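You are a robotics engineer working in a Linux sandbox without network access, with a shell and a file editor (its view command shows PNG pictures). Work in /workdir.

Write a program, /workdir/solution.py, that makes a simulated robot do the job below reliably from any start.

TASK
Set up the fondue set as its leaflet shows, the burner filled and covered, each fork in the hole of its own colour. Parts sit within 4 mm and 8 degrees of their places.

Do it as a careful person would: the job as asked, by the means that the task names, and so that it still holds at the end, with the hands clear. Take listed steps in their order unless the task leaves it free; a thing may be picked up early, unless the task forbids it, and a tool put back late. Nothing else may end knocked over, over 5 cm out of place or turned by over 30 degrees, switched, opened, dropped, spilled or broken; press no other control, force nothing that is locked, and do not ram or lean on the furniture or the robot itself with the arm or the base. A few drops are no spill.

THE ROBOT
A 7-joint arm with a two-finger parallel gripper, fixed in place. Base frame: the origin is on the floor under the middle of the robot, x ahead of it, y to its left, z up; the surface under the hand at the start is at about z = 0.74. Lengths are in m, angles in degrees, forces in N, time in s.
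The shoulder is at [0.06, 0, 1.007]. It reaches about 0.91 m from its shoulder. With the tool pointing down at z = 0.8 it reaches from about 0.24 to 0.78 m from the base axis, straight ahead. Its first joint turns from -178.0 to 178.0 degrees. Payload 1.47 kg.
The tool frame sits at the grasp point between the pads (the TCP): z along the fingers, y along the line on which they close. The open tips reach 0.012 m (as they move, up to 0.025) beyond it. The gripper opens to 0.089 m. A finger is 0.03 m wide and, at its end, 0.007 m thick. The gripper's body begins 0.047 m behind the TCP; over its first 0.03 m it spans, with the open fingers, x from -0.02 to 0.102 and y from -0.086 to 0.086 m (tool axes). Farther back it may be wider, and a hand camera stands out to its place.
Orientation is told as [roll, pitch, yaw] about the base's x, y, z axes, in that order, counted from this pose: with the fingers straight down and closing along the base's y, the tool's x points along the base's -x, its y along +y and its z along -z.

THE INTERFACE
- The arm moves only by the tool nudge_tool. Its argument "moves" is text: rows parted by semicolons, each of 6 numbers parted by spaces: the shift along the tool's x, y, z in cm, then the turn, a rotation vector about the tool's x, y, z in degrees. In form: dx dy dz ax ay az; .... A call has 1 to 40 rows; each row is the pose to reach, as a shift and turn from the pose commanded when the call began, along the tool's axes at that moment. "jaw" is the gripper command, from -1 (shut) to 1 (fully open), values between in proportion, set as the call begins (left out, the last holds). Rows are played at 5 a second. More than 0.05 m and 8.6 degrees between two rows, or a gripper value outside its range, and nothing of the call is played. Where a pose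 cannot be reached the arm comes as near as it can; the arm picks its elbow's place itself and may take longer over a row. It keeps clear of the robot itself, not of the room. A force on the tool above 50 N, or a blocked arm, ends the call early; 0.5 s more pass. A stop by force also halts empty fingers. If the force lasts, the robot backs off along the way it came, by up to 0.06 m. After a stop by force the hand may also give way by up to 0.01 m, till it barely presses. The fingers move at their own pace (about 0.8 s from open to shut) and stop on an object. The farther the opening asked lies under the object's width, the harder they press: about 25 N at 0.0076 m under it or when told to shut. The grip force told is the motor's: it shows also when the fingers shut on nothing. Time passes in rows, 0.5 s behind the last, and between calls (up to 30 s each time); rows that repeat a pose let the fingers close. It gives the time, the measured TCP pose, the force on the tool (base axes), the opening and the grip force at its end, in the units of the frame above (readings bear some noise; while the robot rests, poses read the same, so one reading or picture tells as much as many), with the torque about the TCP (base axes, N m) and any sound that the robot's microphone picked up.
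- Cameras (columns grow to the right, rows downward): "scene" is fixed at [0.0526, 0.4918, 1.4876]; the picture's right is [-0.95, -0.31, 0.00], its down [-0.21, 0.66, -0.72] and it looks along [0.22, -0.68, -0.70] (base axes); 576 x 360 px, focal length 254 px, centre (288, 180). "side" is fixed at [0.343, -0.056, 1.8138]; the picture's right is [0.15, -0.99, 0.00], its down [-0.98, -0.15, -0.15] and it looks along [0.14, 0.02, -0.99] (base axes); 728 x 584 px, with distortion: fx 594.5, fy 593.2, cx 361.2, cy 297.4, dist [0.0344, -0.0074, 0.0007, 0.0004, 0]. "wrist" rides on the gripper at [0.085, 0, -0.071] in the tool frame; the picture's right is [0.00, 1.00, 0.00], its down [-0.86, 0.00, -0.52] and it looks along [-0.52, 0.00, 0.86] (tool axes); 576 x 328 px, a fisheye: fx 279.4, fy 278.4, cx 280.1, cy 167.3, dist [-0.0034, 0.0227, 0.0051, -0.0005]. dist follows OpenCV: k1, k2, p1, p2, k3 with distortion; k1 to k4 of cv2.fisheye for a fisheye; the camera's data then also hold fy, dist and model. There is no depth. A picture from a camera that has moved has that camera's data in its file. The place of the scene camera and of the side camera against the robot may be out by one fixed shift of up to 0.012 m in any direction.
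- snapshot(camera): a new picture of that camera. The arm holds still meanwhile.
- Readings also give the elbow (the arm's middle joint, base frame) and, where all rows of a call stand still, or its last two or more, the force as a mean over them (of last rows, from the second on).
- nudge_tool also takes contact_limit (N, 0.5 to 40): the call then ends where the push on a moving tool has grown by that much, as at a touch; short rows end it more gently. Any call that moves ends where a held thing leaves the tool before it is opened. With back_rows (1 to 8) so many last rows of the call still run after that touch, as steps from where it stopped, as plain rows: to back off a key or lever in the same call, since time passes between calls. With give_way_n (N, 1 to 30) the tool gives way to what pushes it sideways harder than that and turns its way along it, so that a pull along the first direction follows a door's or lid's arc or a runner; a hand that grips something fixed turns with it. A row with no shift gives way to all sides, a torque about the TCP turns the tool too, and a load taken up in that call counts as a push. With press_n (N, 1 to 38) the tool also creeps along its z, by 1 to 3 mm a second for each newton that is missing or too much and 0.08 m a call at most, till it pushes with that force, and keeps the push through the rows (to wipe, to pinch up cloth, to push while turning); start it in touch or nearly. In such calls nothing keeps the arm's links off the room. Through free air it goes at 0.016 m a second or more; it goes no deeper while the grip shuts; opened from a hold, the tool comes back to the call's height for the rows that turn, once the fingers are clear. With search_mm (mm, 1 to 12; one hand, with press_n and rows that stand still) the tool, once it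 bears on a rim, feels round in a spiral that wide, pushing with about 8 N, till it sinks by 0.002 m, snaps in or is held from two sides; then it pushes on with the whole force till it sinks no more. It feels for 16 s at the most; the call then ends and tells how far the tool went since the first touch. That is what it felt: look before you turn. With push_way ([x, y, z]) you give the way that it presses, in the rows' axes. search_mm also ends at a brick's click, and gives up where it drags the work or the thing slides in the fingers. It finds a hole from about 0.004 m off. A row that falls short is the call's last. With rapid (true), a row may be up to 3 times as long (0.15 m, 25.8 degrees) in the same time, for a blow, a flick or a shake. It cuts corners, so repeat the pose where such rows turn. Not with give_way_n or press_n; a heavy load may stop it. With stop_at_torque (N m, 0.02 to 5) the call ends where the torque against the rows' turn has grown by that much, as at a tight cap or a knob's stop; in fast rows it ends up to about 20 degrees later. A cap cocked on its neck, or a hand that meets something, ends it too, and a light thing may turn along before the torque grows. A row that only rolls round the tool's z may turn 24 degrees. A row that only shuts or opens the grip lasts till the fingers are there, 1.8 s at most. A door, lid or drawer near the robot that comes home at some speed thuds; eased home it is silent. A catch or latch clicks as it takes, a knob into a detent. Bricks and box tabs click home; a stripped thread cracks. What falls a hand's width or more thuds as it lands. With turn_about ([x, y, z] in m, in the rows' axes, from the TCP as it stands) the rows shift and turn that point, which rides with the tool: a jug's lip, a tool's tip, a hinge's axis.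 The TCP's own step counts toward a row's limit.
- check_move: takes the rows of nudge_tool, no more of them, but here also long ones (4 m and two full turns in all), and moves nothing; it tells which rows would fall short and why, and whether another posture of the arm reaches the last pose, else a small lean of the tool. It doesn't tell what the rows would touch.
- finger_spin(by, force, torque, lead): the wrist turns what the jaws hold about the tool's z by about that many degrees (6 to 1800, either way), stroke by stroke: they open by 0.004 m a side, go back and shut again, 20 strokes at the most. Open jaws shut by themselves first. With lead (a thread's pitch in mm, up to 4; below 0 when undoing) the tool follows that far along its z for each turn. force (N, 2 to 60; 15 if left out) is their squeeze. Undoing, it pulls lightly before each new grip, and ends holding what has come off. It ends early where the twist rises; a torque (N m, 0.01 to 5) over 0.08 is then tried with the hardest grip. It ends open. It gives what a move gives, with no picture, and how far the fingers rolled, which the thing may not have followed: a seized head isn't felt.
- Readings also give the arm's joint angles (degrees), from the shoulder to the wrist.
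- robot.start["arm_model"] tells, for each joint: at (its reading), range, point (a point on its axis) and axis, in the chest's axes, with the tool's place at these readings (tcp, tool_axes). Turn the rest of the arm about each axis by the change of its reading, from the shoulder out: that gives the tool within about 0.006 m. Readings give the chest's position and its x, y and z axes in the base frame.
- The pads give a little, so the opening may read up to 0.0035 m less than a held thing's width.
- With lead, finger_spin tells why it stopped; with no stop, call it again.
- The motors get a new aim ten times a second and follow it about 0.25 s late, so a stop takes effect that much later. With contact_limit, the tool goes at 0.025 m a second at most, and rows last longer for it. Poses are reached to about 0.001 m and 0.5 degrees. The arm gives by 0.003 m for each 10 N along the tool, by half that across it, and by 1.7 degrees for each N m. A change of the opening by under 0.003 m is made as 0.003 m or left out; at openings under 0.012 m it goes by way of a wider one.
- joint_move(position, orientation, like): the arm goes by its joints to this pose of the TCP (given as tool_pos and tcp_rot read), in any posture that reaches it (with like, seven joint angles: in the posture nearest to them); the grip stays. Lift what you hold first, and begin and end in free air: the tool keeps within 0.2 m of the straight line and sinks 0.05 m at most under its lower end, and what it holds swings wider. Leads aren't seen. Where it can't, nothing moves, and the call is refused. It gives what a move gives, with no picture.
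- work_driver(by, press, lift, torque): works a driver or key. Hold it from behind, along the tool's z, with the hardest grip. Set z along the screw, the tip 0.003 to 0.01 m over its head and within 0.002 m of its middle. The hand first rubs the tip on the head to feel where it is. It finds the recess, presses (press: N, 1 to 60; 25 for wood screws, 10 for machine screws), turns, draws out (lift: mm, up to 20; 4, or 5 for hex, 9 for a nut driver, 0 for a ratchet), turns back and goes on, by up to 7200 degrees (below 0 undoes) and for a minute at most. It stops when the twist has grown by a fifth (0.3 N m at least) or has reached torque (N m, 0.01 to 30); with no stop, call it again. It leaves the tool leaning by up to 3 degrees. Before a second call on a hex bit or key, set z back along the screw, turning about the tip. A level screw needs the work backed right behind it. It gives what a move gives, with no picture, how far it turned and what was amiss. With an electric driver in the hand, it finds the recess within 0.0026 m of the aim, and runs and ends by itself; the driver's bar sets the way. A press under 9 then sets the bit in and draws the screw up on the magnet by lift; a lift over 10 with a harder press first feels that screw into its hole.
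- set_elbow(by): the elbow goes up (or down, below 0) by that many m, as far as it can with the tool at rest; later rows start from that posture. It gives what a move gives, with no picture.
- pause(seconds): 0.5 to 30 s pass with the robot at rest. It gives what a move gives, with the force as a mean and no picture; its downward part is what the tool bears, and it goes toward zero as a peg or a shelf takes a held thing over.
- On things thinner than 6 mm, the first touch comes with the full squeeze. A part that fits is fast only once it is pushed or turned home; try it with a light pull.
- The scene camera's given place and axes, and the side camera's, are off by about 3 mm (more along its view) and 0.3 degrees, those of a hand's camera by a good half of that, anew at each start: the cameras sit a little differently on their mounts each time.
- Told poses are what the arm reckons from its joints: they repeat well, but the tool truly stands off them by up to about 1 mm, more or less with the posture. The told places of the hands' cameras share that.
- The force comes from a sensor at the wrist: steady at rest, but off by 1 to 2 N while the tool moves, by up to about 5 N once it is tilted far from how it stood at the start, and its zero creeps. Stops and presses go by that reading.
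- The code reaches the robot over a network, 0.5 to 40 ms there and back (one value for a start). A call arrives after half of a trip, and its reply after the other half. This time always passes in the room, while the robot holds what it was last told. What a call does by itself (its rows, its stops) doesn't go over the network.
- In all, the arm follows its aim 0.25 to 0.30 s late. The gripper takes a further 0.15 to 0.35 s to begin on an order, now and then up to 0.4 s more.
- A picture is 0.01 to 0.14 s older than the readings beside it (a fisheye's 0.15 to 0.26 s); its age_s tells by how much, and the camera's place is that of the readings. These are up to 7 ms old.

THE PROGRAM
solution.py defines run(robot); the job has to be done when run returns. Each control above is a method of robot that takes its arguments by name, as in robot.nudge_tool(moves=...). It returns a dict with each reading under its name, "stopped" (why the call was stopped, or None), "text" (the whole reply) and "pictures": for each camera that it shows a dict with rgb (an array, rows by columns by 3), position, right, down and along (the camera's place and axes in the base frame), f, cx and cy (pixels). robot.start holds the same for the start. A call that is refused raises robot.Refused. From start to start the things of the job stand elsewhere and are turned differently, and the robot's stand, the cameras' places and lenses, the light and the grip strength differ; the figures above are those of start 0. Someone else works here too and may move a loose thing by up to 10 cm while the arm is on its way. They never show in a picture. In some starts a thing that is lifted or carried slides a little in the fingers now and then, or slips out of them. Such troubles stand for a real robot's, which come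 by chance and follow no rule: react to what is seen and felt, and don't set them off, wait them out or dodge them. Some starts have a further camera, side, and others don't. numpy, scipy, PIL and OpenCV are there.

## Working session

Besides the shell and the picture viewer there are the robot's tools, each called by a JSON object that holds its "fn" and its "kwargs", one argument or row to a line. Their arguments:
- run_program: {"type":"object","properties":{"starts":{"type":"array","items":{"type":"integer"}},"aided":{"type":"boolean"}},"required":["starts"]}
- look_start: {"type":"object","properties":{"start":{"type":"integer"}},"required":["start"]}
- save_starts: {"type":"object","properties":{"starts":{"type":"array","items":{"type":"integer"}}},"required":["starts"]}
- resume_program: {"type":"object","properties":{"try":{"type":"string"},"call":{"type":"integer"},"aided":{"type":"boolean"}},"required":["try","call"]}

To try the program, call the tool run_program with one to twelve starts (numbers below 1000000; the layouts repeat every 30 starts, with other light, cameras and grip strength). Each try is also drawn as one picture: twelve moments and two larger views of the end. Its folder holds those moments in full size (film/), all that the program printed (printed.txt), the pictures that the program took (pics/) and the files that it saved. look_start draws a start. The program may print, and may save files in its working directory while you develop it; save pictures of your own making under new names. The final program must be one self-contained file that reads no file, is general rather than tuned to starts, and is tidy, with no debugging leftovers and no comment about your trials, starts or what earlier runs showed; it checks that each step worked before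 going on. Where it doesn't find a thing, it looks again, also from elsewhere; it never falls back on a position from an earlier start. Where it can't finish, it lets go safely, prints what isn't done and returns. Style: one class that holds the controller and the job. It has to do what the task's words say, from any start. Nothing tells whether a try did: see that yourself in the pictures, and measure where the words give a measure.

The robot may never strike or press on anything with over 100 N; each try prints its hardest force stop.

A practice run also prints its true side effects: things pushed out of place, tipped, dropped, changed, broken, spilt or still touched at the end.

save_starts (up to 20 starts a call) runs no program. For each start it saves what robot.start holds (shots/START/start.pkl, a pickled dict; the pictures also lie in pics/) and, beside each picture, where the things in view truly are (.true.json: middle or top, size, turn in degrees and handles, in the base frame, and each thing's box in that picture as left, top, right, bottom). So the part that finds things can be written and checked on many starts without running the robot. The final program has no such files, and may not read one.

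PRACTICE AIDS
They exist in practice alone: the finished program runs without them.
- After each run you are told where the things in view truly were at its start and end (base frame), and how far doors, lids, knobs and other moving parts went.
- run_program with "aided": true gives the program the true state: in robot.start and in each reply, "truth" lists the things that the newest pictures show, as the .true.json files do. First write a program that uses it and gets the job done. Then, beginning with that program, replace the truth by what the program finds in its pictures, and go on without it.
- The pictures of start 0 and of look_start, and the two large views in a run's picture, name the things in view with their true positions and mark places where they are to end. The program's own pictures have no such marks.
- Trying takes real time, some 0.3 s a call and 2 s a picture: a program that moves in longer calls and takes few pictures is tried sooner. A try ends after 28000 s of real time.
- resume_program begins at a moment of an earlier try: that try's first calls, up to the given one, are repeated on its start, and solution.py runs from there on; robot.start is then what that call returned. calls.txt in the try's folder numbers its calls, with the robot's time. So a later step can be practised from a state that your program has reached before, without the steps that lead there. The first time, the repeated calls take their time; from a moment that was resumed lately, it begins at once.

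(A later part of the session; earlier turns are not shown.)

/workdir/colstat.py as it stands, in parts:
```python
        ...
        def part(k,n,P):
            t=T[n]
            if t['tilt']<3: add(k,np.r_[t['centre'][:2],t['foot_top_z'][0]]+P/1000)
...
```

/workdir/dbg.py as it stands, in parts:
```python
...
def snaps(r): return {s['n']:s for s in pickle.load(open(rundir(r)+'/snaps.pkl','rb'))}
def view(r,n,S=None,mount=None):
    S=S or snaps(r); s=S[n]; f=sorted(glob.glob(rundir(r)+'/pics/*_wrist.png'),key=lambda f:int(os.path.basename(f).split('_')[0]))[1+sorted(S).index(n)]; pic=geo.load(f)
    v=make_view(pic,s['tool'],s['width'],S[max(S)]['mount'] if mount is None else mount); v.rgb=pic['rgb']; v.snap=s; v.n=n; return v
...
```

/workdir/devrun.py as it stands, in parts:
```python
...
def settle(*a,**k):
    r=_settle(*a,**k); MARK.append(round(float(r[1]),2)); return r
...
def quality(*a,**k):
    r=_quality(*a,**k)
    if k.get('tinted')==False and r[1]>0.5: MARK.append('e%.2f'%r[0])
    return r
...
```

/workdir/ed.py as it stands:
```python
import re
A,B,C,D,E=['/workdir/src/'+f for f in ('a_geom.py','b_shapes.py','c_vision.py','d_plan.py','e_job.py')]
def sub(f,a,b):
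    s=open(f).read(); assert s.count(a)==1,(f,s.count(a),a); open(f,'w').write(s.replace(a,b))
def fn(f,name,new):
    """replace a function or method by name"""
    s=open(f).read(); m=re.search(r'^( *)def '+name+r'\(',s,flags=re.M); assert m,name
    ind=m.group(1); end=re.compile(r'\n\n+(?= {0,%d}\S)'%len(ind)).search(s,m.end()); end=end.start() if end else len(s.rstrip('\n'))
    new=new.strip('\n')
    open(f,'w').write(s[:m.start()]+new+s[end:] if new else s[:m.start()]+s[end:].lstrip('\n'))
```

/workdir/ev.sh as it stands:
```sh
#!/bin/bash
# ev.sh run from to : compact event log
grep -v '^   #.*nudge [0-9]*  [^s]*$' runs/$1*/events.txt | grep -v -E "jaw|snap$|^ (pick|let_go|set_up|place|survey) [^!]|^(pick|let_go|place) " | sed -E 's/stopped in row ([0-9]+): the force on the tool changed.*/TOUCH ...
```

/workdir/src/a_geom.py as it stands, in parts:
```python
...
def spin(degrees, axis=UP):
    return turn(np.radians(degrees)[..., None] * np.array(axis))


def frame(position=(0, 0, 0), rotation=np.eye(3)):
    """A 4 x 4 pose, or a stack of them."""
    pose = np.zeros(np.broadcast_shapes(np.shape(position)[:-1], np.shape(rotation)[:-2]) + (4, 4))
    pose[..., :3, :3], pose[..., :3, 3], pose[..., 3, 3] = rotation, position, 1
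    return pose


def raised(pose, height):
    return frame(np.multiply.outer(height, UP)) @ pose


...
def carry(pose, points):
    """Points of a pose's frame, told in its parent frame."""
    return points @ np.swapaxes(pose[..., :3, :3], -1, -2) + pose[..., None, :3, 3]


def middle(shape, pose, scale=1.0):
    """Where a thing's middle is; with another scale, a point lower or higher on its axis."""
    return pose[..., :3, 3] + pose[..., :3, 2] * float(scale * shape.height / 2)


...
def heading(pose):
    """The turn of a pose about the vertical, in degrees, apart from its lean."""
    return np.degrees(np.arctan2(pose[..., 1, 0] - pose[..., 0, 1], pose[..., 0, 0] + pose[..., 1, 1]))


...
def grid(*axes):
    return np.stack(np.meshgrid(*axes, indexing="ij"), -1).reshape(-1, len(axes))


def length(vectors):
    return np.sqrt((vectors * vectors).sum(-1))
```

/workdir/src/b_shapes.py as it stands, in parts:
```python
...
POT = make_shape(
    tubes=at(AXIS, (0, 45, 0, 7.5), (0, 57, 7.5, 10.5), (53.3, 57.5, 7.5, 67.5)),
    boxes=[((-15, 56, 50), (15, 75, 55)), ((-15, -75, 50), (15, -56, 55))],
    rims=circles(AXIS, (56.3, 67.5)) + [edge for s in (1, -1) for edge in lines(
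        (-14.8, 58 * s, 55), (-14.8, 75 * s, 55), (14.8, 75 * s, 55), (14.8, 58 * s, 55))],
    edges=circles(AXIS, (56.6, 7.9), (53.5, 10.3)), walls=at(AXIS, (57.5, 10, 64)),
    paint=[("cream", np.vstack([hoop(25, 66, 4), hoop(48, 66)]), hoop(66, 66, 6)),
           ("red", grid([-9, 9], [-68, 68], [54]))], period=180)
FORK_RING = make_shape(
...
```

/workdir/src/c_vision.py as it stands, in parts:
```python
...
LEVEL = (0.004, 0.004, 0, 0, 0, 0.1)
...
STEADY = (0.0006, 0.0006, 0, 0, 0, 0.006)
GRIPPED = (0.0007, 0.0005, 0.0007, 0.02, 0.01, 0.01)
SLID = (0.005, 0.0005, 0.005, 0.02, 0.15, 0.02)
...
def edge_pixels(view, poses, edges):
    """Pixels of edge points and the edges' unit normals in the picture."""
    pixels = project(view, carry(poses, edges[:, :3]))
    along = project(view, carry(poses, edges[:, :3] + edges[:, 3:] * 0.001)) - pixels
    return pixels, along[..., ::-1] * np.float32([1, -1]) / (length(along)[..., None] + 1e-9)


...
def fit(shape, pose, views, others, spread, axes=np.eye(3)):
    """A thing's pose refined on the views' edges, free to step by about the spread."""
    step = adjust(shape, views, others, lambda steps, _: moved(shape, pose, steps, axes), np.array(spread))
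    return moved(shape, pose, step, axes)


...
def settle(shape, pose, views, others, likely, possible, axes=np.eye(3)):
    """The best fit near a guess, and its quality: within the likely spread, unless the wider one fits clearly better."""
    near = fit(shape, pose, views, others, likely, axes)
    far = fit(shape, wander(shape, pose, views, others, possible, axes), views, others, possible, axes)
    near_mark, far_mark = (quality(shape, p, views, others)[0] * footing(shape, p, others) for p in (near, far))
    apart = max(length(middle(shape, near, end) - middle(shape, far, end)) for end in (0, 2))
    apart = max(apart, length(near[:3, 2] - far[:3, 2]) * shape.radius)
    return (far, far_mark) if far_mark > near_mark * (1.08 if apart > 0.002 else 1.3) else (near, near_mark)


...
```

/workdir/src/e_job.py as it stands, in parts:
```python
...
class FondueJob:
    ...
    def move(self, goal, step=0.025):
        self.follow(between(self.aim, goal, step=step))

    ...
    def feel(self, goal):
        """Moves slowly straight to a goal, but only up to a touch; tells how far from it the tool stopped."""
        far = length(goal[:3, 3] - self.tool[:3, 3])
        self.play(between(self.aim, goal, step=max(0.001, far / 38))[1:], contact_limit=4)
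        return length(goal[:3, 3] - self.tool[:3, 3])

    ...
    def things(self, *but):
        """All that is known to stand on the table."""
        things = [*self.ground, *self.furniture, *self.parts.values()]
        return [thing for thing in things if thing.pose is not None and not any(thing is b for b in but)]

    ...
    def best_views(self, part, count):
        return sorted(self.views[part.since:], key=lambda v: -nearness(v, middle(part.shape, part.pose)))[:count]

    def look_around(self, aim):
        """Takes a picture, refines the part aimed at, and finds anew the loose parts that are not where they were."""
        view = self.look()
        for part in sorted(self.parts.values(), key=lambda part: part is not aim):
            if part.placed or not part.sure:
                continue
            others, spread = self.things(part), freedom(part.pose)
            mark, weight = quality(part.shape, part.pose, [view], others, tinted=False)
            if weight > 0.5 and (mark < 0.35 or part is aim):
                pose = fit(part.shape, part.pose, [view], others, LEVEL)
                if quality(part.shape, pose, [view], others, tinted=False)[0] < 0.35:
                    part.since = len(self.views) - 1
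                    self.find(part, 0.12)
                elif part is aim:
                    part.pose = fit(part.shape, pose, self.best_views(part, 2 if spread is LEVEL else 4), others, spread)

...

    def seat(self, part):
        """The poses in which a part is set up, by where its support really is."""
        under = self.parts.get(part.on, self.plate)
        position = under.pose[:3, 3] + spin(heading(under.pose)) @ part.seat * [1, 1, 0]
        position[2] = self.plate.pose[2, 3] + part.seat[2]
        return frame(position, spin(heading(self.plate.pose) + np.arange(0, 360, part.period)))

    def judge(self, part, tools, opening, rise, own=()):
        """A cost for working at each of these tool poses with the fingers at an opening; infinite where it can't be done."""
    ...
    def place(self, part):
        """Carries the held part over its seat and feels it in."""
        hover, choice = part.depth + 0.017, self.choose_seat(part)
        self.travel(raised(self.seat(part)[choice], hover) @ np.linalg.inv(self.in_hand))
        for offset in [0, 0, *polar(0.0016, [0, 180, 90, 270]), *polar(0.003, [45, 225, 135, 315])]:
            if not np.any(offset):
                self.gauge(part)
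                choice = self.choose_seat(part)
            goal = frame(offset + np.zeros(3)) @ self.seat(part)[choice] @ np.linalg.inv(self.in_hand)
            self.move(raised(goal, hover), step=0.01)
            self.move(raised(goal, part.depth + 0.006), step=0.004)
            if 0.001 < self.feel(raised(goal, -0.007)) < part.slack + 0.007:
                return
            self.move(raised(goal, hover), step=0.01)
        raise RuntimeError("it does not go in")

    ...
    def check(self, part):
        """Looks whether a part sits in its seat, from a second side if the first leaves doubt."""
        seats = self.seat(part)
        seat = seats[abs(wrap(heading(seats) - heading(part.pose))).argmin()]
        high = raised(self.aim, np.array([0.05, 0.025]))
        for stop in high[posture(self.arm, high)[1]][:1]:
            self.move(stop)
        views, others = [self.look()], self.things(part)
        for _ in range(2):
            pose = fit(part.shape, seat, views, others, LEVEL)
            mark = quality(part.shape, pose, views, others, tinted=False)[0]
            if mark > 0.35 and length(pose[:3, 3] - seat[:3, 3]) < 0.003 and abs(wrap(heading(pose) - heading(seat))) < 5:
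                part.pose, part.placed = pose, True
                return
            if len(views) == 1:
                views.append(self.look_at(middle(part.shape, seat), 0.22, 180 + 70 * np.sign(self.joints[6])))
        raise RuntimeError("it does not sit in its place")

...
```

View /workdir/v/m.png

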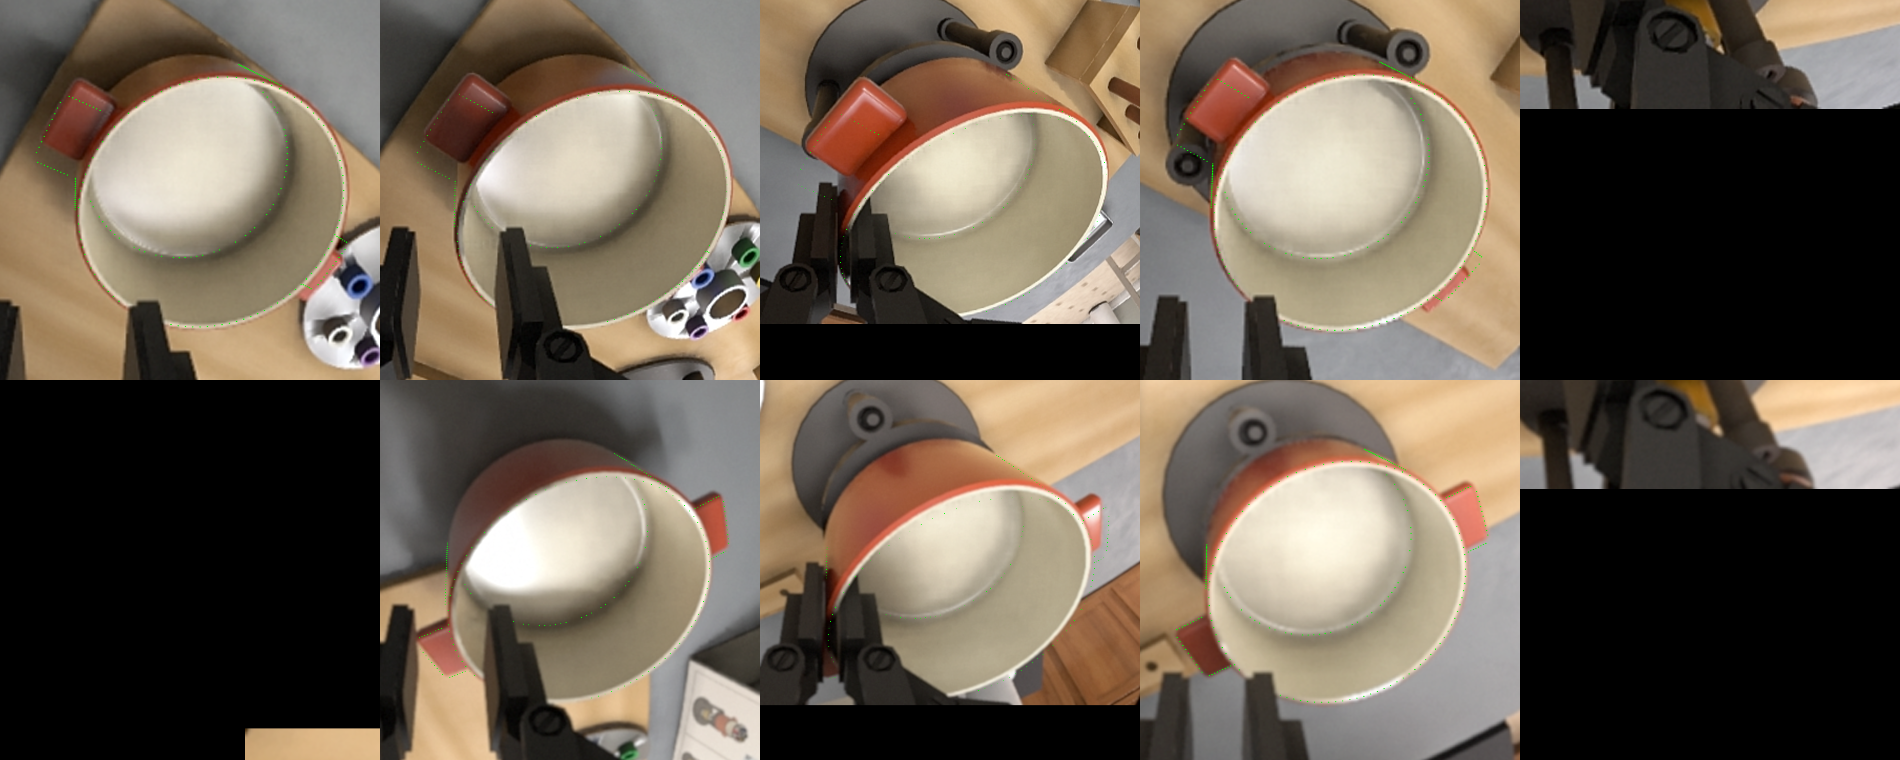

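```bash
cd /workdir; python - <<'EOF'
from ed import *
sub(C,'edges[:, 3:] * 0.001','edges[:, 3:] * 1e-4')
sub(C,'''    apart = max(length(middle(shape, near, end) - middle(shape, far, end)) for end in (0, 2))
    apart = max(apart, length(near[:3, 2] - far[:3, 2]) * shape.radius)
''','''    apart = length(carry(near, shape.skin) - carry(far, shape.skin)).max()
''')
sub(B,'''("red", grid([-9, 9], [-68, 68], [54]))]''','''("red", grid([-11, 11], [-70, -64, 64, 70], [54]), grid([-20, 20], [-69, 69], [54]))]''')
sub(C,'GRIPPED = (0.0007, 0.0005, 0.0007, 0.02, 0.01, 0.01)','GRIPPED = (0.0007, 0.0005, 0.0007, 0.006, 0.006, 0.01)')
sub(E,'''                    part.pose = fit(part.shape, pose, self.best_views(part, 2 if spread is LEVEL else 4), others, spread)''','''                    views = self.best_views(part, 2 if spread is LEVEL else 4)
                    part.pose = settle(part.shape, pose, views, others, spread, spread)[0]''')
sub(E,'''            pose = fit(part.shape, seat, views, others, LEVEL)
''','''            pose = settle(part.shape, seat, views, others, LEVEL, LEVEL)[0]
''')
fn(E,'seat','''
    def seat(self, part):
        """The poses in which a part is set up: on its support as that really stands, drawn toward the plate's axis."""
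        under, plate = self.parts.get(part.on, self.plate).pose, self.plate.pose
        centre = under[:3, 3] if part.seat[:2].any() else (under[:3, 3] + plate[:3, 3]) / 2
        position = np.r_[centre[:2], plate[2, 3]] + spin(heading(under)) @ part.seat
        return frame(position, spin(heading(plate) + np.arange(0, 360, part.period)))
''')
sub(E,'''            if 0.001 < self.feel(raised(goal, -0.007)) < part.slack + 0.007:
                return''','''            if 0.001 < self.feel(raised(goal, -0.007)) < part.slack + 0.007:
                self.move(raised(goal, self.tool[2, 3] - goal[2, 3] + 0.0003))
                return''')
EOF
python -c "import solution"; cat > t1.py <<'EOF'
from t_fp import *
r='017_start10'; S=snaps(r); s=S[223]; O=things(s,('pot',)); pose=s['parts']['pot'][0]
for n in (223,226,243):
    v=view(r,n,S)
    if n==243: pose=frame([.551,.0103,.856]); O=things(S[n],('pot',))
    for h in (0,6,-10):
        p0=pose@frame(rotation=spin(float(h))); a=fit(POT,p0,[v],O,LEVEL); b,m=settle(POT,p0,[v],O,LEVEL,LEVEL); print(n,h,'%.1f %.1f %.2f %.2f'%(heading(a),heading(b),quality(POT,a,[v],O)[0],m),b[:3,3])
EOF
python t1.py
```

```text
223 0 1.6 1.6 0.47 0.00 [0.7013 0.2902 0.7512]
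223 6 7.0 7.0 0.42 0.00 [0.7014 0.2902 0.7512]
223 -10 -10.7 -10.7 0.37 0.00 [0.7014 0.2902 0.7512]
226 0 1.7 1.7 0.49 0.00 [0.7017 0.2902 0.7512]
226 6 7.2 7.2 0.45 0.00 [0.7016 0.2902 0.7512]
226 -10 -8.3 -8.3 0.42 0.00 [0.7017 0.2902 0.7512]
243 0 -0.7 -8.7 0.41 0.51 [0.5515 0.011  0.856 ]
243 6 6.2 -8.7 0.41 0.51 [0.5515 0.011  0.856 ]
243 -10 -8.8 -8.8 0.51 0.51 [0.5515 0.011  0.856 ]
```

{"fn": "run_program", "kwargs": {
  "starts": [2,21,25],
  "aided": true
}}

```text
start 2: the program ran to its end; ended at 407 s after 250 calls; force stops 0; side effects: none; picture: runs/018_start2/film.png
truly, at the start (base frame, m): burner cup middle [0.499, -0.031, 0.764], turned -124.0 degrees; fuel gel insert middle [0.475, -0.104, 0.767], turned -105.0 degrees; brass burner collar middle [0.721, 0.084, 0.764], turned -170.0 degrees; snuffer middle [0.613, -0.168, 0.764], turned 115.0 degrees; iron leg middle [0.48, 0.425, 0.805], turned -90.0 degrees; iron leg middle [0.48, 0.375, 0.805], turned -90.0 degrees; iron leg middle [0.48, 0.325, 0.805], turned -90.0 degrees; iron pot ring middle [0.59, 0.36, 0.758], turned -90.0 degrees; fondue pot middle [0.702, 0.438, 0.785], turned -90.0 degrees; fork ring middle [0.704, 0.27, 0.765], turned -90.0 degrees; red fondue fork middle [0.73, -0.02, 0.821], turned -90.0 degrees; yellow fondue fork middle [0.68, -0.065, 0.821], turned -90.0 degrees; green fondue fork middle [0.68, 0.025, 0.821], turned -90.0 degrees; blue fondue fork middle [0.73, -0.065, 0.821], turned -90.0 degrees; white fondue fork middle [0.68, -0.02, 0.821], turned -90.0 degrees; purple fondue fork middle [0.73, 0.025, 0.821], turned -90.0 degrees
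truly, at the end (base frame, m): burner cup middle [0.55, 0.16, 0.773], turned -124.0 degrees; fuel gel insert middle [0.551, 0.16, 0.78], turned -90.0 degrees; brass burner collar middle [0.55, 0.16, 0.79], turned 174.0 degrees; snuffer middle [0.55, 0.16, 0.809], turned 149.0 degrees; iron leg middle [0.548, 0.281, 0.76], turned -91.0 degrees; iron leg middle [0.515, 0.099, 0.812], turned -135.0 degrees; iron leg middle [0.62, 0.161, 0.812], turned -135.0 degrees; iron pot ring middle [0.59, 0.36, 0.758], turned -90.0 degrees; fondue pot middle [0.702, 0.438, 0.785], turned -90.0 degrees; fork ring middle [0.704, 0.27, 0.765], turned -90.0 degrees; red fondue fork middle [0.73, -0.02, 0.821], turned -90.0 degrees; yellow fondue fork middle [0.68, -0.065, 0.821], turned -90.0 degrees; green fondue fork middle [0.68, 0.025, 0.821], turned -90.0 degrees; blue fondue fork middle [0.73, -0.065, 0.821], turned -90.0 degrees; white fondue fork middle [0.68, -0.02, 0.821], turned -90.0 degrees; purple fondue fork middle [0.73, 0.025, 0.821], turned -90.0 degrees
leg 3: it slipped out of the fingers
leg 3: there is no room to grip it
leg 3: there is no room to grip it
leg 3: there is no room to grip it
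leg 3: there is no room to grip it
Stopped: the leg 3 could not be set up. Not done: leg 3, pot ring, pot, fork ring, blue fork, white fork, green fork, purple fork, yellow fork, red fork.
calls 250 pics 42 t 406.9 cpu 58

start 21: the program ran to its end; ended at 743 s after 440 calls; force stops 0; side effects: none; picture: runs/018_start21/film.png
truly, at the start (base frame, m): burner cup middle [0.622, -0.241, 0.764], turned 73.0 degrees; fuel gel insert middle [0.757, -0.248, 0.767], turned -111.0 degrees; brass burner collar middle [0.724, 0.042, 0.764], turned -39.0 degrees; snuffer middle [0.432, -0.11, 0.758], turned -161.0 degrees; iron leg middle [0.48, 0.325, 0.805], turned -90.0 degrees; iron leg middle [0.48, 0.275, 0.805], turned -90.0 degrees; iron leg middle [0.48, 0.225, 0.805], turned -90.0 degrees; iron pot ring middle [0.59, 0.26, 0.758], turned -90.0 degrees; fondue pot middle [0.73, 0.416, 0.785], turned 5.0 degrees; fork ring middle [0.704, 0.17, 0.765], turned -90.0 degrees; red fondue fork middle [0.73, -0.12, 0.821], turned -90.0 degrees; yellow fondue fork middle [0.68, -0.165, 0.821], turned -90.0 degrees; green fondue fork middle [0.68, -0.075, 0.821], turned -90.0 degrees; blue fondue fork middle [0.73, -0.165, 0.821], turned -90.0 degrees; white fondue fork middle [0.68, -0.12, 0.821], turned -90.0 degrees; purple fondue fork middle [0.73, -0.075, 0.821], turned -90.0 degrees
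truly, at the end (base frame, m): burner cup middle [0.55, 0.06, 0.773], turned 72.0 degrees; fuel gel insert middle [0.55, 0.061, 0.78], turned -82.0 degrees; brass burner collar middle [0.551, 0.061, 0.79], turned -54.0 degrees; snuffer middle [0.551, 0.061, 0.809], turned -44.0 degrees; iron leg middle [0.515, 0.121, 0.812], turned -120.0 degrees; iron leg middle [0.515, 0.0, 0.812], turned -120.0 degrees; iron leg middle [0.62, 0.06, 0.812], turned -120.0 degrees; iron pot ring middle [0.561, 0.06, 0.857], turned -90.0 degrees; fondue pot middle [0.551, 0.06, 0.889], turned -89.0 degrees; fork ring middle [0.552, 0.061, 0.929], turned -90.0 degrees; red fondue fork middle [0.551, 0.022, 0.934], turned -90.0 degrees; yellow fondue fork middle [0.586, 0.041, 0.934], turned -90.0 degrees; green fondue fork middle [0.585, 0.081, 0.934], turned -89.0 degrees; blue fondue fork middle [0.551, 0.1, 0.934], turned -90.0 degrees; white fondue fork middle [0.517, 0.08, 0.934], turned -90.0 degrees; purple fondue fork middle [0.518, 0.041, 0.934], turned -89.0 degrees
blue fork: there is no clear way
The fondue set is set up.
calls 440 pics 77 t 743.0 cpu 68

start 25: the program ran to its end; ended at 846 s after 494 calls; force stops 0; side effects: none; picture: runs/018_start25/film.png
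truly, at the start (base frame, m): burner cup middle [0.436, -0.395, 0.761], turned -135.0 degrees; fuel gel insert middle [0.609, -0.27, 0.767], turned 13.0 degrees; brass burner collar middle [0.751, -0.413, 0.764], turned 92.0 degrees; snuffer middle [0.62, -0.373, 0.764], turned 70.0 degrees; iron leg middle [0.48, 0.175, 0.805], turned -90.0 degrees; iron leg middle [0.48, 0.125, 0.805], turned -90.0 degrees; iron leg middle [0.48, 0.075, 0.805], turned -90.0 degrees; iron pot ring middle [0.59, 0.11, 0.758], turned -90.0 degrees; fondue pot middle [0.613, 0.287, 0.783], turned 173.0 degrees; fork ring middle [0.704, 0.02, 0.765], turned -90.0 degrees; red fondue fork middle [0.73, -0.27, 0.821], turned -90.0 degrees; yellow fondue fork middle [0.68, -0.315, 0.821], turned -90.0 degrees; green fondue fork middle [0.68, -0.225, 0.821], turned -90.0 degrees; blue fondue fork middle [0.73, -0.315, 0.821], turned -90.0 degrees; white fondue fork middle [0.68, -0.27, 0.821], turned -90.0 degrees; purple fondue fork middle [0.73, -0.225, 0.821], turned -90.0 degrees
truly, at the end (base frame, m): burner cup middle [0.551, -0.09, 0.773], turned -48.0 degrees; fuel gel insert middle [0.551, -0.091, 0.78], turned 73.0 degrees; brass burner collar middle [0.551, -0.09, 0.79], turned 97.0 degrees; snuffer middle [0.551, -0.09, 0.809], turned 84.0 degrees; iron leg middle [0.515, -0.029, 0.812], turned -120.0 degrees; iron leg middle [0.515, -0.151, 0.812], turned -135.0 degrees; iron leg middle [0.62, -0.09, 0.812], turned -105.0 degrees; iron pot ring middle [0.56, -0.09, 0.857], turned -90.0 degrees; fondue pot middle [0.55, -0.089, 0.889], turned 90.0 degrees; fork ring middle [0.551, -0.09, 0.929], turned -90.0 degrees; red fondue fork middle [0.551, -0.129, 0.934],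 turned -90.0 degrees; yellow fondue fork middle [0.584, -0.11, 0.934], turned -90.0 degrees; green fondue fork middle [0.585, -0.07, 0.934], turned -90.0 degrees; blue fondue fork middle [0.55, -0.051, 0.934], turned -75.0 degrees; white fondue fork middle [0.517, -0.07, 0.934], turned -90.0 degrees; purple fondue fork middle [0.517, -0.11, 0.934], turned -72.0 degrees
collar: it slipped out of the fingers
collar: it slipped out of the fingers
The fondue set is set up.
calls 494 pics 83 t 846.4 cpu 70
```

```bash
cd /workdir; sed -n '/set_up leg 3/,$p' runs/018_start2/events.txt | cut -c1-220 | head -32; echo; grep -B3 -A2 "slipped" runs/018_start25/events.txt | cut -c1-230; W=170 ./ev.sh 018_start25 | grep -E "gauge|check|!!" | sed -E 's/\[[-0-9. ]+\] l([0-9]+) h(-?[0-9]+) ERR/l\1 h\2 ERR/' | tail -19
```

```text
set_up leg 3 ...
pick leg 3 ...
 choose_grip leg 3 [478.2 424.9 805.5] l0 h0 ERR [-1.8 -0.1  0.5] tilt 0 yaw -90 pitch 0 open 37  0.5s
   #213 t350 nudge 3 {'jaw': -0.173} [512.5  98.7 952.5] [  -0.2    0.1 -180. ] w36.7 F [-0.1 -0.1 -0.4] J3 21 J7 12 
   #214 t353 nudge 14  [478.7 425.2 952.8] [   0.    -0.1 -135.2] w36.7 F [ 0.5  0.6 -0.1] J3 34 J7 11 
   #215 t354 nudge 2  [478.5 424.8 952.4] [  -0.1    0.  -135.2] w36.7 F [ 0.4  0.3 -0.1] J3 34 J7 11 
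   #216 snap
 look_around leg 3 [479.2 423.8 805.5] l0 h0 ERR [-0.8 -1.2  0.5] tilt 0 yaw -90  e0.29 e0.68 0.59 e0.57 e0.54 0.3s
   #217 t356 nudge 6  [478.3 423.6 891.9] [  -0.1    0.  -135.2] w36.7 F [0.1 0.1 0.2] J3 34 J7 13 
   #218 t357 nudge 2  [478.5 423.4 892.2] [  -0.1    0.  -135.2] w36.7 F [ 0.2 -0.1  0.1] J3 34 J7 13 
   #219 snap
 look_around leg 3 [479.2 423.8 805.5] l0 h0 ERR [-0.8 -1.2  0.5] tilt 0 yaw -90  e0.66 e0.70 0.59 e0.57 e0.60 0.3s
   #220 t358 nudge 1  [480.1 423.9 892.3] [  -0.1    0.  -134.7] w36.7 F [ 0.2  0.1 -0.3] J3 34 J7 12 
   #221 t367 nudge 39 {'contact_limit': 4} [479.2 423.6 842.2] [  -0.1    0.  -134.7] w36.7 F [0.  0.2 0.2] J3 32 J7 14 
 feel  left 0.3  0.0s
   #222 t368 nudge 3 {'jaw': -1.0} [479.4 423.5 842. ] [   0.1    0.  -134.7] w16.5 F [0.  0.2 0.1] J3 32 J7 14 
   #223 t370 nudge 3  [478.7 423.6 857.6] [   0.1    0.  -134.7] w16.5 F [-0.3  0.1 -1.6] J3 32 J7 13 
 pick leg 3 [478.7 423.6 821.1] l0 h0 ERR [-1.3 -1.4 16.1] tilt 0 yaw -90   1.1s
place leg 3 ...
   #224 t370 nudge 2  [479.3 423.8 873.1] [   0.1    0.1 -134.7] w16.5 F [ 0.   0.2 -1.8] J3 33 J7 13 
   #225 t373 nudge 9  [509.9 240.1 889.5] [   0.1    0.2 -162. ] w0.0 F [-0.3  0.2 -0.2] J3 28 J7 16 stopped in row 9: the held thing left the tool; the commanded pose is now the measured one
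 place !! it slipped out of the fingers []
recover leg 3 ...
   #226 t374 nudge 6  [509.4 240.1 940.2] [   0.2    0.2 -162. ] w0.0 F [ 0.3  0.  -0.2] J3 28 J7 14 
   #227 t376 nudge 3 {'jaw': -0.173} [509.4 240.2 940. ] [   0.2    0.2 -162. ] w36.7 F [0.4 0.  0. ] J3 28 J7 14 
 recover leg 3 [510.  240.1 853. ] l0 h-27 ERR [-110.    79.1   41. ] tilt 0 yaw -135   0.0s
pick leg 3 ...
   #228 t378 nudge 5  [ 526.1  239.5 1042.8] [  -0.1   -0.1 -180. ] w36.7 F [-0.2  0.  -0.3] J3 26 J7 30 
   #229 t379 nudge 2  [ 526.5  239.5 1042.6] [   0.    -0.1 -179.9] w36.7 F [ 0.   0.1 -0.4] J3 26 J7 30 
   #230 snap
 find leg 3 [510.  240.1 853. ] l0 h-27 ERR [-38.  -40.9  93. ] tilt 90 yaw -91 False 0.14 0.13 0.0 0.7s
   #231 t383 nudge 13  [ 509.8  224.4 1042.9] [ 0.1  0.1 89.8] w36.7 F [ 0.2 -0.1 -0.5] J3 20 J7 118 

 pick collar [ 751.2 -413.9  780.7] l0 h-0 ERR [ 0.2 -0.9 16.7] tilt 0 yaw 92   1.3s
place collar ...
   #94 t174 nudge 11  [ 742.1 -416.2  848.5] [  -0.1   42.1 -164.9] w22.0 F [0.2 0.  0.1] J3 19 J7 -73 stopped in row 4: the held thing left the tool; the commanded pose is now the measured one
 place !! it slipped out of the fingers []
recover collar ...
   #95 t176 nudge 6  [ 742.5 -415.8  898.2] [   0.    42.  -164.8] w0.0 F [ 0.1 -0.2 -0.3] J3 18 J7 -70 
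--
 pick collar [ 751.2 -413.9  780.2] l0 h-0 ERR [ 0.2 -0.9 16.2] tilt 0 yaw 92   1.6s
place collar ...
   #111 t204 nudge 11  [ 741.9 -416.7  862.4] [  -0.1   42.  -165.3] w44.7 F [ 0.  -0.2 -0.2] J3 20 J7 -72 stopped in row 5: the held thing left the tool; the commanded pose is now the measured one
 place !! it slipped out of the fingers []
recover collar ...
   #112 t206 nudge 6  [ 741.7 -416.8  912.7] [   0.    42.  -165.3] w0.0 F [-0.1  0.  -0.2] J3 19 J7 -68 
 check leg 3 l0 h-30 ERR [ 0.7 -0. 0.2] tilt 0 yaw -120 0.63 e0.65 0.1s
 gauge pot ring l1 h-0 ERR [-8.7 -0.3 -0. ] tilt 0 yaw -90 in hand [ 0.5 -51.8 27.2] far [0.6 2.2 0.7] 1 e0.28 e0.55 0.2s
 check pot ring l0 h0 ERR [-8.7 -0.8 -0.1] tilt 0 yaw -90 0.6 e0.61 0.2s
 gauge pot l0 h-0 ERR [ 1.1 -0.8 -1.6] tilt 1 yaw 90 in hand [ 0. -55.1 63.5] far [ 0. 0.7 -1.6] 1 e0.60 e0.66 0.2s
 check pot l0 h1 ERR [ 0.9 -0.7 0.7] tilt 0 yaw 91 0.56 e0.65 0.2s
 gauge fork ring l0 h-0 ERR [ 1.7 -1. 0.9] tilt 0 yaw -90 in hand [-0.8 0.9 36.4] far [-1.1 1.1 1.3] 0 e0.68 e0.70 0.2s
 check fork ring l0 h1 ERR [ 0.7 -0.9 -0.5] tilt 0 yaw -89 0.77 e0.82 0.2s
 gauge blue fork l0 h0 ERR [-0. -0.3 -0.9] tilt 0 yaw -75 in hand [-40.1 0.4 122.2] far [ 2.7 0.9 -6.3] 11 e0.49 e0.52 0.2s
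 check blue fork l0 h0 ERR [ 0.3 -0.5 0.2] tilt 0 yaw -75 0.45 e0.68 0.2s
 gauge white fork l0 h-0 ERR [ 0.7 -1.8 -1.1] tilt 0 yaw -90 in hand [ -0.5 0.7 128.5] far [-3.4 0.7 1.8] 16 e0.56 e0.70 0.2s
 check white fork l0 h0 ERR [ 1.2 -0.3 0.2] tilt 0 yaw -90 0.48 e0.72 0.2s
 gauge green fork l0 h-0 ERR [ 0.5 -1. -1.6] tilt 1 yaw -90 in hand [ 0. 0.1 128.5] far [-1.2 -0.2 -2.9] 15 e0.44 e0.45 0.2s
 check green fork l0 h0 ERR [ 1.7 -0.9 0.2] tilt 0 yaw -90 0.46 e0.56 0.2s
 gauge purple fork l0 h0 ERR [ 0.4 -0.2 -0.2] tilt 1 yaw -72 in hand [-20.5 0.2 126.7] far [-8.3 -0.3 9. ] 11 e0.56 e0.51 0.2s
 check purple fork l0 h0 ERR [1.2 0.1 0.2] tilt 0 yaw -73 0.43 e0.65 0.2s
 gauge yellow fork l0 h0 ERR [ 1. 0.2 -0.8] tilt 0 yaw -90 in hand [-19.9 -0.2 127.2] far [-9.5 -0.3 13.6] 6 e0.48 e0.41 0.2s
 check yellow fork l0 h0 ERR [ 1.3 -0.4 0.2] tilt 0 yaw -90 0.48 e0.60 0.2s
 gauge red fork l0 h0 ERR [-0.1 0.2 -5.2] tilt 2 yaw -90 in hand [-20.2 -0.1 126.7] far [ 7.1 -0.3 -15.8] 11 e0.37 e0.43 0.1s
 check red fork l0 h0 ERR [ 0.9 -1.1 0.2] tilt 0 yaw -90 0.43 e0.65 0.2s
```

{"fn": "run_program", "kwargs": {
  "starts": [5,13,17,18,22,23],
  "aided": true
}}

```text
start 5: the program ran to its end; ended at 159 s after 83 calls; force stops 0; side effects: none; picture: runs/019_start5/film.png
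truly, at the start (base frame, m): burner cup middle [0.492, -0.117, 0.764], turned 151.0 degrees; fuel gel insert middle [0.743, -0.234, 0.767], turned -101.0 degrees; brass burner collar middle [0.436, -0.22, 0.762], turned -155.0 degrees; snuffer middle [0.585, -0.104, 0.764], turned -23.0 degrees; iron leg middle [0.48, 0.325, 0.805], turned -90.0 degrees; iron leg middle [0.48, 0.275, 0.805], turned -90.0 degrees; iron leg middle [0.48, 0.225, 0.805], turned -90.0 degrees; iron pot ring middle [0.59, 0.26, 0.758], turned -90.0 degrees; fondue pot middle [0.717, 0.437, 0.782], turned -9.0 degrees; fork ring middle [0.704, 0.17, 0.765], turned -90.0 degrees; red fondue fork middle [0.73, -0.12, 0.821], turned -90.0 degrees; yellow fondue fork middle [0.68, -0.165, 0.821], turned -90.0 degrees; green fondue fork middle [0.68, -0.075, 0.821], turned -90.0 degrees; blue fondue fork middle [0.73, -0.165, 0.821], turned -90.0 degrees; white fondue fork middle [0.68, -0.12, 0.821], turned -90.0 degrees; purple fondue fork middle [0.73, -0.075, 0.821], turned -90.0 degrees
truly, at the end (base frame, m): burner cup middle [0.55, 0.06, 0.773], turned 166.0 degrees; fuel gel insert middle [0.744, -0.234, 0.767], turned -101.0 degrees; brass burner collar middle [0.436, -0.22, 0.762], turned -155.0 degrees; snuffer middle [0.585, -0.104, 0.764], turned -23.0 degrees; iron leg middle [0.48, 0.325, 0.805], turned -90.0 degrees; iron leg middle [0.48, 0.275, 0.805], turned -90.0 degrees; iron leg middle [0.48, 0.225, 0.805], turned -90.0 degrees; iron pot ring middle [0.59, 0.26, 0.758], turned -90.0 degrees; fondue pot middle [0.717, 0.437, 0.782], turned -9.0 degrees; fork ring middle [0.704, 0.17, 0.765], turned -90.0 degrees; red fondue fork middle [0.73, -0.12, 0.821], turned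 -90.0 degrees; yellow fondue fork middle [0.68, -0.165, 0.821], turned -90.0 degrees; green fondue fork middle [0.68, -0.075, 0.821], turned -90.0 degrees; blue fondue fork middle [0.73, -0.165, 0.821], turned -90.0 degrees; white fondue fork middle [0.68, -0.12, 0.821], turned -90.0 degrees; purple fondue fork middle [0.73, -0.075, 0.821], turned -90.0 degrees
fuel gel: there is no clear way
fuel gel: there is no clear way
fuel gel: there is no clear way
fuel gel: there is no clear way
fuel gel: there is no clear way
Stopped: the fuel gel could not be set up. Not done: fuel gel, collar, snuffer, leg 1, leg 2, leg 3, pot ring, pot, fork ring, blue fork, white fork, green fork, purple fork, yellow fork, red fork.
calls 83 pics 16 t 158.7 cpu 52

start 13: the program ran to its end; ended at 628 s after 368 calls; force stops 0; side effects: none; picture: runs/019_start13/film.png
truly, at the start (base frame, m): burner cup middle [0.574, -0.268, 0.764], turned 11.0 degrees; fuel gel insert middle [0.596, -0.173, 0.767], turned 81.0 degrees; brass burner collar middle [0.737, -0.281, 0.764], turned -79.0 degrees; snuffer middle [0.462, -0.312, 0.764], turned 94.0 degrees; iron leg middle [0.48, 0.275, 0.805], turned -90.0 degrees; iron leg middle [0.48, 0.225, 0.805], turned -90.0 degrees; iron leg middle [0.48, 0.175, 0.805], turned -90.0 degrees; iron pot ring middle [0.59, 0.21, 0.758], turned -90.0 degrees; fondue pot middle [0.637, 0.38, 0.784], turned -12.0 degrees; fork ring middle [0.704, 0.12, 0.765], turned -90.0 degrees; red fondue fork middle [0.73, -0.17, 0.821], turned -90.0 degrees; yellow fondue fork middle [0.68, -0.215, 0.821], turned -90.0 degrees; green fondue fork middle [0.68, -0.125, 0.821], turned -90.0 degrees; blue fondue fork middle [0.73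, -0.215, 0.821], turned -90.0 degrees; white fondue fork middle [0.68, -0.17, 0.821], turned -90.0 degrees; purple fondue fork middle [0.73, -0.125, 0.821], turned -90.0 degrees
truly, at the end (base frame, m): burner cup middle [0.55, 0.01, 0.773], turned 41.0 degrees; fuel gel insert middle [0.55, 0.01, 0.78], turned 126.0 degrees; brass burner collar middle [0.55, 0.01, 0.79], turned -79.0 degrees; snuffer middle [0.55, 0.009, 0.809], turned 94.0 degrees; iron leg middle [0.515, 0.071, 0.812], turned -135.0 degrees; iron leg middle [0.514, -0.051, 0.812], turned -135.0 degrees; iron leg middle [0.62, 0.01, 0.812], turned -135.0 degrees; iron pot ring middle [0.56, 0.01, 0.857], turned -90.0 degrees; fondue pot middle [0.552, 0.009, 0.889], turned -90.0 degrees; fork ring middle [0.55, 0.009, 0.929], turned -89.0 degrees; red fondue fork middle [0.73, -0.17, 0.821], turned -90.0 degrees; yellow fondue fork middle [0.679, -0.214, 0.823], turned -88.0 degrees; green fondue fork middle [0.68, -0.125, 0.821], turned -90.0 degrees; blue fondue fork middle [0.628, -0.301, 0.759], turned -73.0 degrees; white fondue fork middle [0.68, -0.17, 0.821], turned -90.0 degrees; purple fondue fork middle [0.73, -0.125, 0.821], turned -90.0 degrees
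blue fork: it does not go in
blue fork: there is no clear way
blue fork: there is no clear way
blue fork: there is no clear way
blue fork: there is no clear way
Stopped: the blue fork could not be set up. Not done: blue fork, white fork, green fork, purple fork, yellow fork, red fork.
calls 368 pics 58 t 628.0 cpu 68

start 17: the program ran to its end; ended at 743 s after 432 calls; force stops 0; side effects: none; picture: runs/019_start17/film.png
truly, at the start (base frame, m): burner cup middle [0.436, -0.196, 0.761], turned -90.0 degrees; fuel gel insert middle [0.632, -0.229, 0.767], turned -56.0 degrees; brass burner collar middle [0.709, -0.033, 0.764], turned 87.0 degrees; snuffer middle [0.661, -0.311, 0.764], turned 5.0 degrees; iron leg middle [0.48, 0.275, 0.805], turned -90.0 degrees; iron leg middle [0.48, 0.225, 0.805], turned -90.0 degrees; iron leg middle [0.48, 0.175, 0.805], turned -90.0 degrees; iron pot ring middle [0.59, 0.21, 0.758], turned -90.0 degrees; fondue pot middle [0.629, 0.384, 0.783], turned -19.0 degrees; fork ring middle [0.704, 0.12, 0.765], turned -90.0 degrees; red fondue fork middle [0.73, -0.17, 0.821], turned -90.0 degrees; yellow fondue fork middle [0.68, -0.215, 0.821], turned -90.0 degrees; green fondue fork middle [0.68, -0.125, 0.821], turned -90.0 degrees; blue fondue fork middle [0.73, -0.215, 0.821], turned -90.0 degrees; white fondue fork middle [0.68, -0.17, 0.821], turned -90.0 degrees; purple fondue fork middle [0.73, -0.125, 0.821], turned -90.0 degrees
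truly, at the end (base frame, m): burner cup middle [0.55, 0.01, 0.773], turned 12.0 degrees; fuel gel insert middle [0.55, 0.009, 0.78], turned -11.0 degrees; brass burner collar middle [0.549, 0.01, 0.79], turned 86.0 degrees; snuffer middle [0.549, 0.01, 0.809], turned 35.0 degrees; iron leg middle [0.515, 0.071, 0.812], turned -120.0 degrees; iron leg middle [0.515, -0.051, 0.812], turned -134.0 degrees; iron leg middle [0.62, 0.009, 0.812], turned -120.0 degrees; iron pot ring middle [0.56, 0.01, 0.857], turned -90.0 degrees; fondue pot middle [0.55, 0.008, 0.889], turned -90.0 degrees; fork ring middle [0.551, 0.009, 0.929], turned -89.0 degrees; red fondue fork middle [0.552, -0.029, 0.934], turned -90.0 degrees; yellow fondue fork middle [0.586, -0.01, 0.934], turned -90.0 degrees; green fondue fork middle [0.585, 0.03, 0.934], turned -89.0 degrees; blue fondue fork middle [0.551, 0.049, 0.934], turned -90.0 degrees; white fondue fork middle [0.517, 0.028, 0.934], turned -89.0 degrees; purple fondue fork middle [0.517, -0.011, 0.934], turned -90.0 degrees
The fondue set is set up.
calls 432 pics 74 t 742.5 cpu 70

start 18: the program ran to its end; ended at 749 s after 452 calls; force stops 0; side effects: none; picture: runs/019_start18/film.png
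truly, at the start (base frame, m): burner cup middle [0.69, 0.126, 0.764], turned 99.0 degrees; fuel gel insert middle [0.608, -0.09, 0.767], turned 117.0 degrees; brass burner collar middle [0.468, 0.053, 0.764], turned 47.0 degrees; snuffer middle [0.678, -0.089, 0.764], turned 162.0 degrees; iron leg middle [0.48, 0.475, 0.805], turned -90.0 degrees; iron leg middle [0.48, 0.425, 0.805], turned -90.0 degrees; iron leg middle [0.48, 0.375, 0.805], turned -90.0 degrees; iron pot ring middle [0.59, 0.41, 0.758], turned -90.0 degrees; fondue pot middle [0.673, 0.568, 0.785], turned -168.0 degrees; fork ring middle [0.704, 0.32, 0.765], turned -90.0 degrees; red fondue fork middle [0.73, 0.03, 0.821], turned -90.0 degrees; yellow fondue fork middle [0.68, -0.015, 0.821], turned -90.0 degrees; green fondue fork middle [0.68, 0.075, 0.821], turned -90.0 degrees; blue fondue fork middle [0.73, -0.015, 0.821], turned -90.0 degrees; white fondue fork middle [0.68, 0.03, 0.821], turned -90.0 degrees; purple fondue fork middle [0.73, 0.075, 0.821], turned -90.0 degrees
truly, at the end (base frame, m): burner cup middle [0.55, 0.211, 0.773], turned 79.0 degrees; fuel gel insert middle [0.55, 0.21, 0.78], turned 117.0 degrees; brass burner collar middle [0.549, 0.211, 0.79], turned 47.0 degrees; snuffer middle [0.549, 0.211, 0.809], turned -169.0 degrees; iron leg middle [0.514, 0.271, 0.812], turned -135.0 degrees; iron leg middle [0.515, 0.15, 0.812], turned -135.0 degrees; iron leg middle [0.62, 0.211, 0.812], turned -135.0 degrees; iron pot ring middle [0.559, 0.21, 0.857], turned -90.0 degrees; fondue pot middle [0.55, 0.21, 0.889], turned 92.0 degrees; fork ring middle [0.552, 0.21, 0.929], turned -90.0 degrees; red fondue fork middle [0.551, 0.171, 0.934], turned -90.0 degrees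; yellow fondue fork middle [0.585, 0.191, 0.934], turned -89.0 degrees; green fondue fork middle [0.585, 0.229, 0.934], turned -89.0 degrees; blue fondue fork middle [0.551, 0.249, 0.934], turned -90.0 degrees; white fondue fork middle [0.517, 0.229, 0.934], turned -90.0 degrees; purple fondue fork middle [0.517, 0.19, 0.934], turned -89.0 degrees
The fondue set is set up.
calls 452 pics 81 t 749.3 cpu 77

start 22: the program ran to its end; ended at 689 s after 311 calls; force stops 0; side effects: none; picture: runs/019_start22/film.png
truly, at the start (base frame, m): burner cup middle [0.669, -0.276, 0.764], turned 44.0 degrees; fuel gel insert middle [0.594, -0.224, 0.767], turned -96.0 degrees; brass burner collar middle [0.7, -0.064, 0.764], turned -108.0 degrees; snuffer middle [0.577, -0.315, 0.764], turned -17.0 degrees; iron leg middle [0.48, 0.275, 0.805], turned -90.0 degrees; iron leg middle [0.48, 0.225, 0.805], turned -90.0 degrees; iron leg middle [0.48, 0.175, 0.805], turned -90.0 degrees; iron pot ring middle [0.59, 0.21, 0.758], turned -90.0 degrees; fondue pot middle [0.782, 0.339, 0.782], turned -111.0 degrees; fork ring middle [0.704, 0.12, 0.765], turned -90.0 degrees; red fondue fork middle [0.73, -0.17, 0.821], turned -90.0 degrees; yellow fondue fork middle [0.68, -0.215, 0.821], turned -90.0 degrees; green fondue fork middle [0.68, -0.125, 0.821], turned -90.0 degrees; blue fondue fork middle [0.73, -0.215, 0.821], turned -90.0 degrees; white fondue fork middle [0.68, -0.17, 0.821], turned -90.0 degrees; purple fondue fork middle [0.73, -0.125, 0.821], turned -90.0 degrees
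truly, at the end (base frame, m): burner cup middle [0.55, 0.009, 0.773], turned 74.0 degrees; fuel gel insert middle [0.55, 0.009, 0.78], turned -67.0 degrees; brass burner collar middle [0.55, 0.009, 0.79], turned -127.0 degrees; snuffer middle [0.549, 0.009, 0.809], turned 13.0 degrees; iron leg middle [0.48, 0.275, 0.805], turned -90.0 degrees; iron leg middle [0.48, 0.225, 0.805], turned -90.0 degrees; iron leg middle [0.578, 0.141, 0.768], turned -159.0 degrees; iron pot ring middle [0.59, 0.21, 0.758], turned -90.0 degrees; fondue pot middle [0.782, 0.339, 0.782], turned -111.0 degrees; fork ring middle [0.704, 0.12, 0.765], turned -90.0 degrees; red fondue fork middle [0.73, -0.17, 0.821], turned -90.0 degrees; yellow fondue fork middle [0.68, -0.215, 0.821], turned -89.0 degrees; green fondue fork middle [0.68, -0.125, 0.821], turned -89.0 degrees; blue fondue fork middle [0.73, -0.215, 0.821], turned -90.0 degrees; white fondue fork middle [0.68, -0.17, 0.821], turned -90.0 degrees; purple fondue fork middle [0.73, -0.125, 0.821], turned -90.0 degrees
collar: it slipped out of the fingers
collar: it slipped out of the fingers
leg 1: it slipped out of the fingers
leg 1: the leg 1 was not found
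leg 1: the leg 1 was not found
leg 1: the leg 1 was not found
leg 1: the leg 1 was not found
Stopped: the leg 1 could not be set up. Not done: leg 1, leg 2, leg 3, pot ring, pot, fork ring, blue fork, white fork, green fork, purple fork, yellow fork, red fork.
calls 311 pics 74 t 689.5 cpu 251

start 23: the program ran to its end; ended at 421 s after 252 calls; force stops 0; side effects: none; picture: runs/019_start23/film.png
truly, at the start (base frame, m): burner cup middle [0.603, -0.213, 0.764], turned 170.0 degrees; fuel gel insert middle [0.505, -0.114, 0.767], turned 127.0 degrees; brass burner collar middle [0.692, -0.012, 0.764], turned -5.0 degrees; snuffer middle [0.764, -0.224, 0.764], turned 122.0 degrees; iron leg middle [0.48, 0.325, 0.805], turned -90.0 degrees; iron leg middle [0.48, 0.275, 0.805], turned -90.0 degrees; iron leg middle [0.48, 0.225, 0.805], turned -90.0 degrees; iron pot ring middle [0.592, 0.355, 0.758], turned -93.0 degrees; fondue pot middle [0.778, 0.372, 0.783], turned 10.0 degrees; fork ring middle [0.704, 0.17, 0.765], turned -90.0 degrees; red fondue fork middle [0.73, -0.12, 0.821], turned -90.0 degrees; yellow fondue fork middle [0.68, -0.165, 0.821], turned -90.0 degrees; green fondue fork middle [0.68, -0.075, 0.821], turned -90.0 degrees; blue fondue fork middle [0.73, -0.165, 0.821], turned -90.0 degrees; white fondue fork middle [0.68, -0.12, 0.821], turned -90.0 degrees; purple fondue fork middle [0.73, -0.075, 0.821], turned -90.0 degrees
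truly, at the end (base frame, m): burner cup middle [0.55, 0.061, 0.773], turned -176.0 degrees; fuel gel insert middle [0.55, 0.06, 0.78], turned 143.0 degrees; brass burner collar middle [0.55, 0.061, 0.79], turned -35.0 degrees; snuffer middle [0.55, 0.06, 0.809], turned 121.0 degrees; iron leg middle [0.515, 0.121, 0.812], turned -150.0 degrees; iron leg middle [0.514, 0.0, 0.812], turned -135.0 degrees; iron leg middle [0.619, 0.06, 0.812], turned -150.0 degrees; iron pot ring middle [0.56, 0.06, 0.857], turned -90.0 degrees; fondue pot middle [0.778, 0.372, 0.783], turned 10.0 degrees; fork ring middle [0.704, 0.17, 0.765], turned -90.0 degrees; red fondue fork middle [0.73, -0.12, 0.821], turned -90.0 degrees; yellow fondue fork middle [0.68, -0.165, 0.821], turned -90.0 degrees; green fondue fork middle [0.68, -0.075, 0.821], turned -90.0 degrees; blue fondue fork middle [0.73, -0.165, 0.821], turned -90.0 degrees; white fondue fork middle [0.68, -0.12, 0.821], turned -90.0 degrees; purple fondue fork middle [0.73, -0.075, 0.821], turned -90.0 degrees
pot: there is no room to grip it
pot: there is no room to grip it
pot: there is no room to grip it
pot: there is no room to grip it
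pot: there is no room to grip it
Stopped: the pot could not be set up. Not done: pot, fork ring, blue fork, white fork, green fork, purple fork, yellow fork, red fork.
calls 252 pics 46 t 421.4 cpu 68
```

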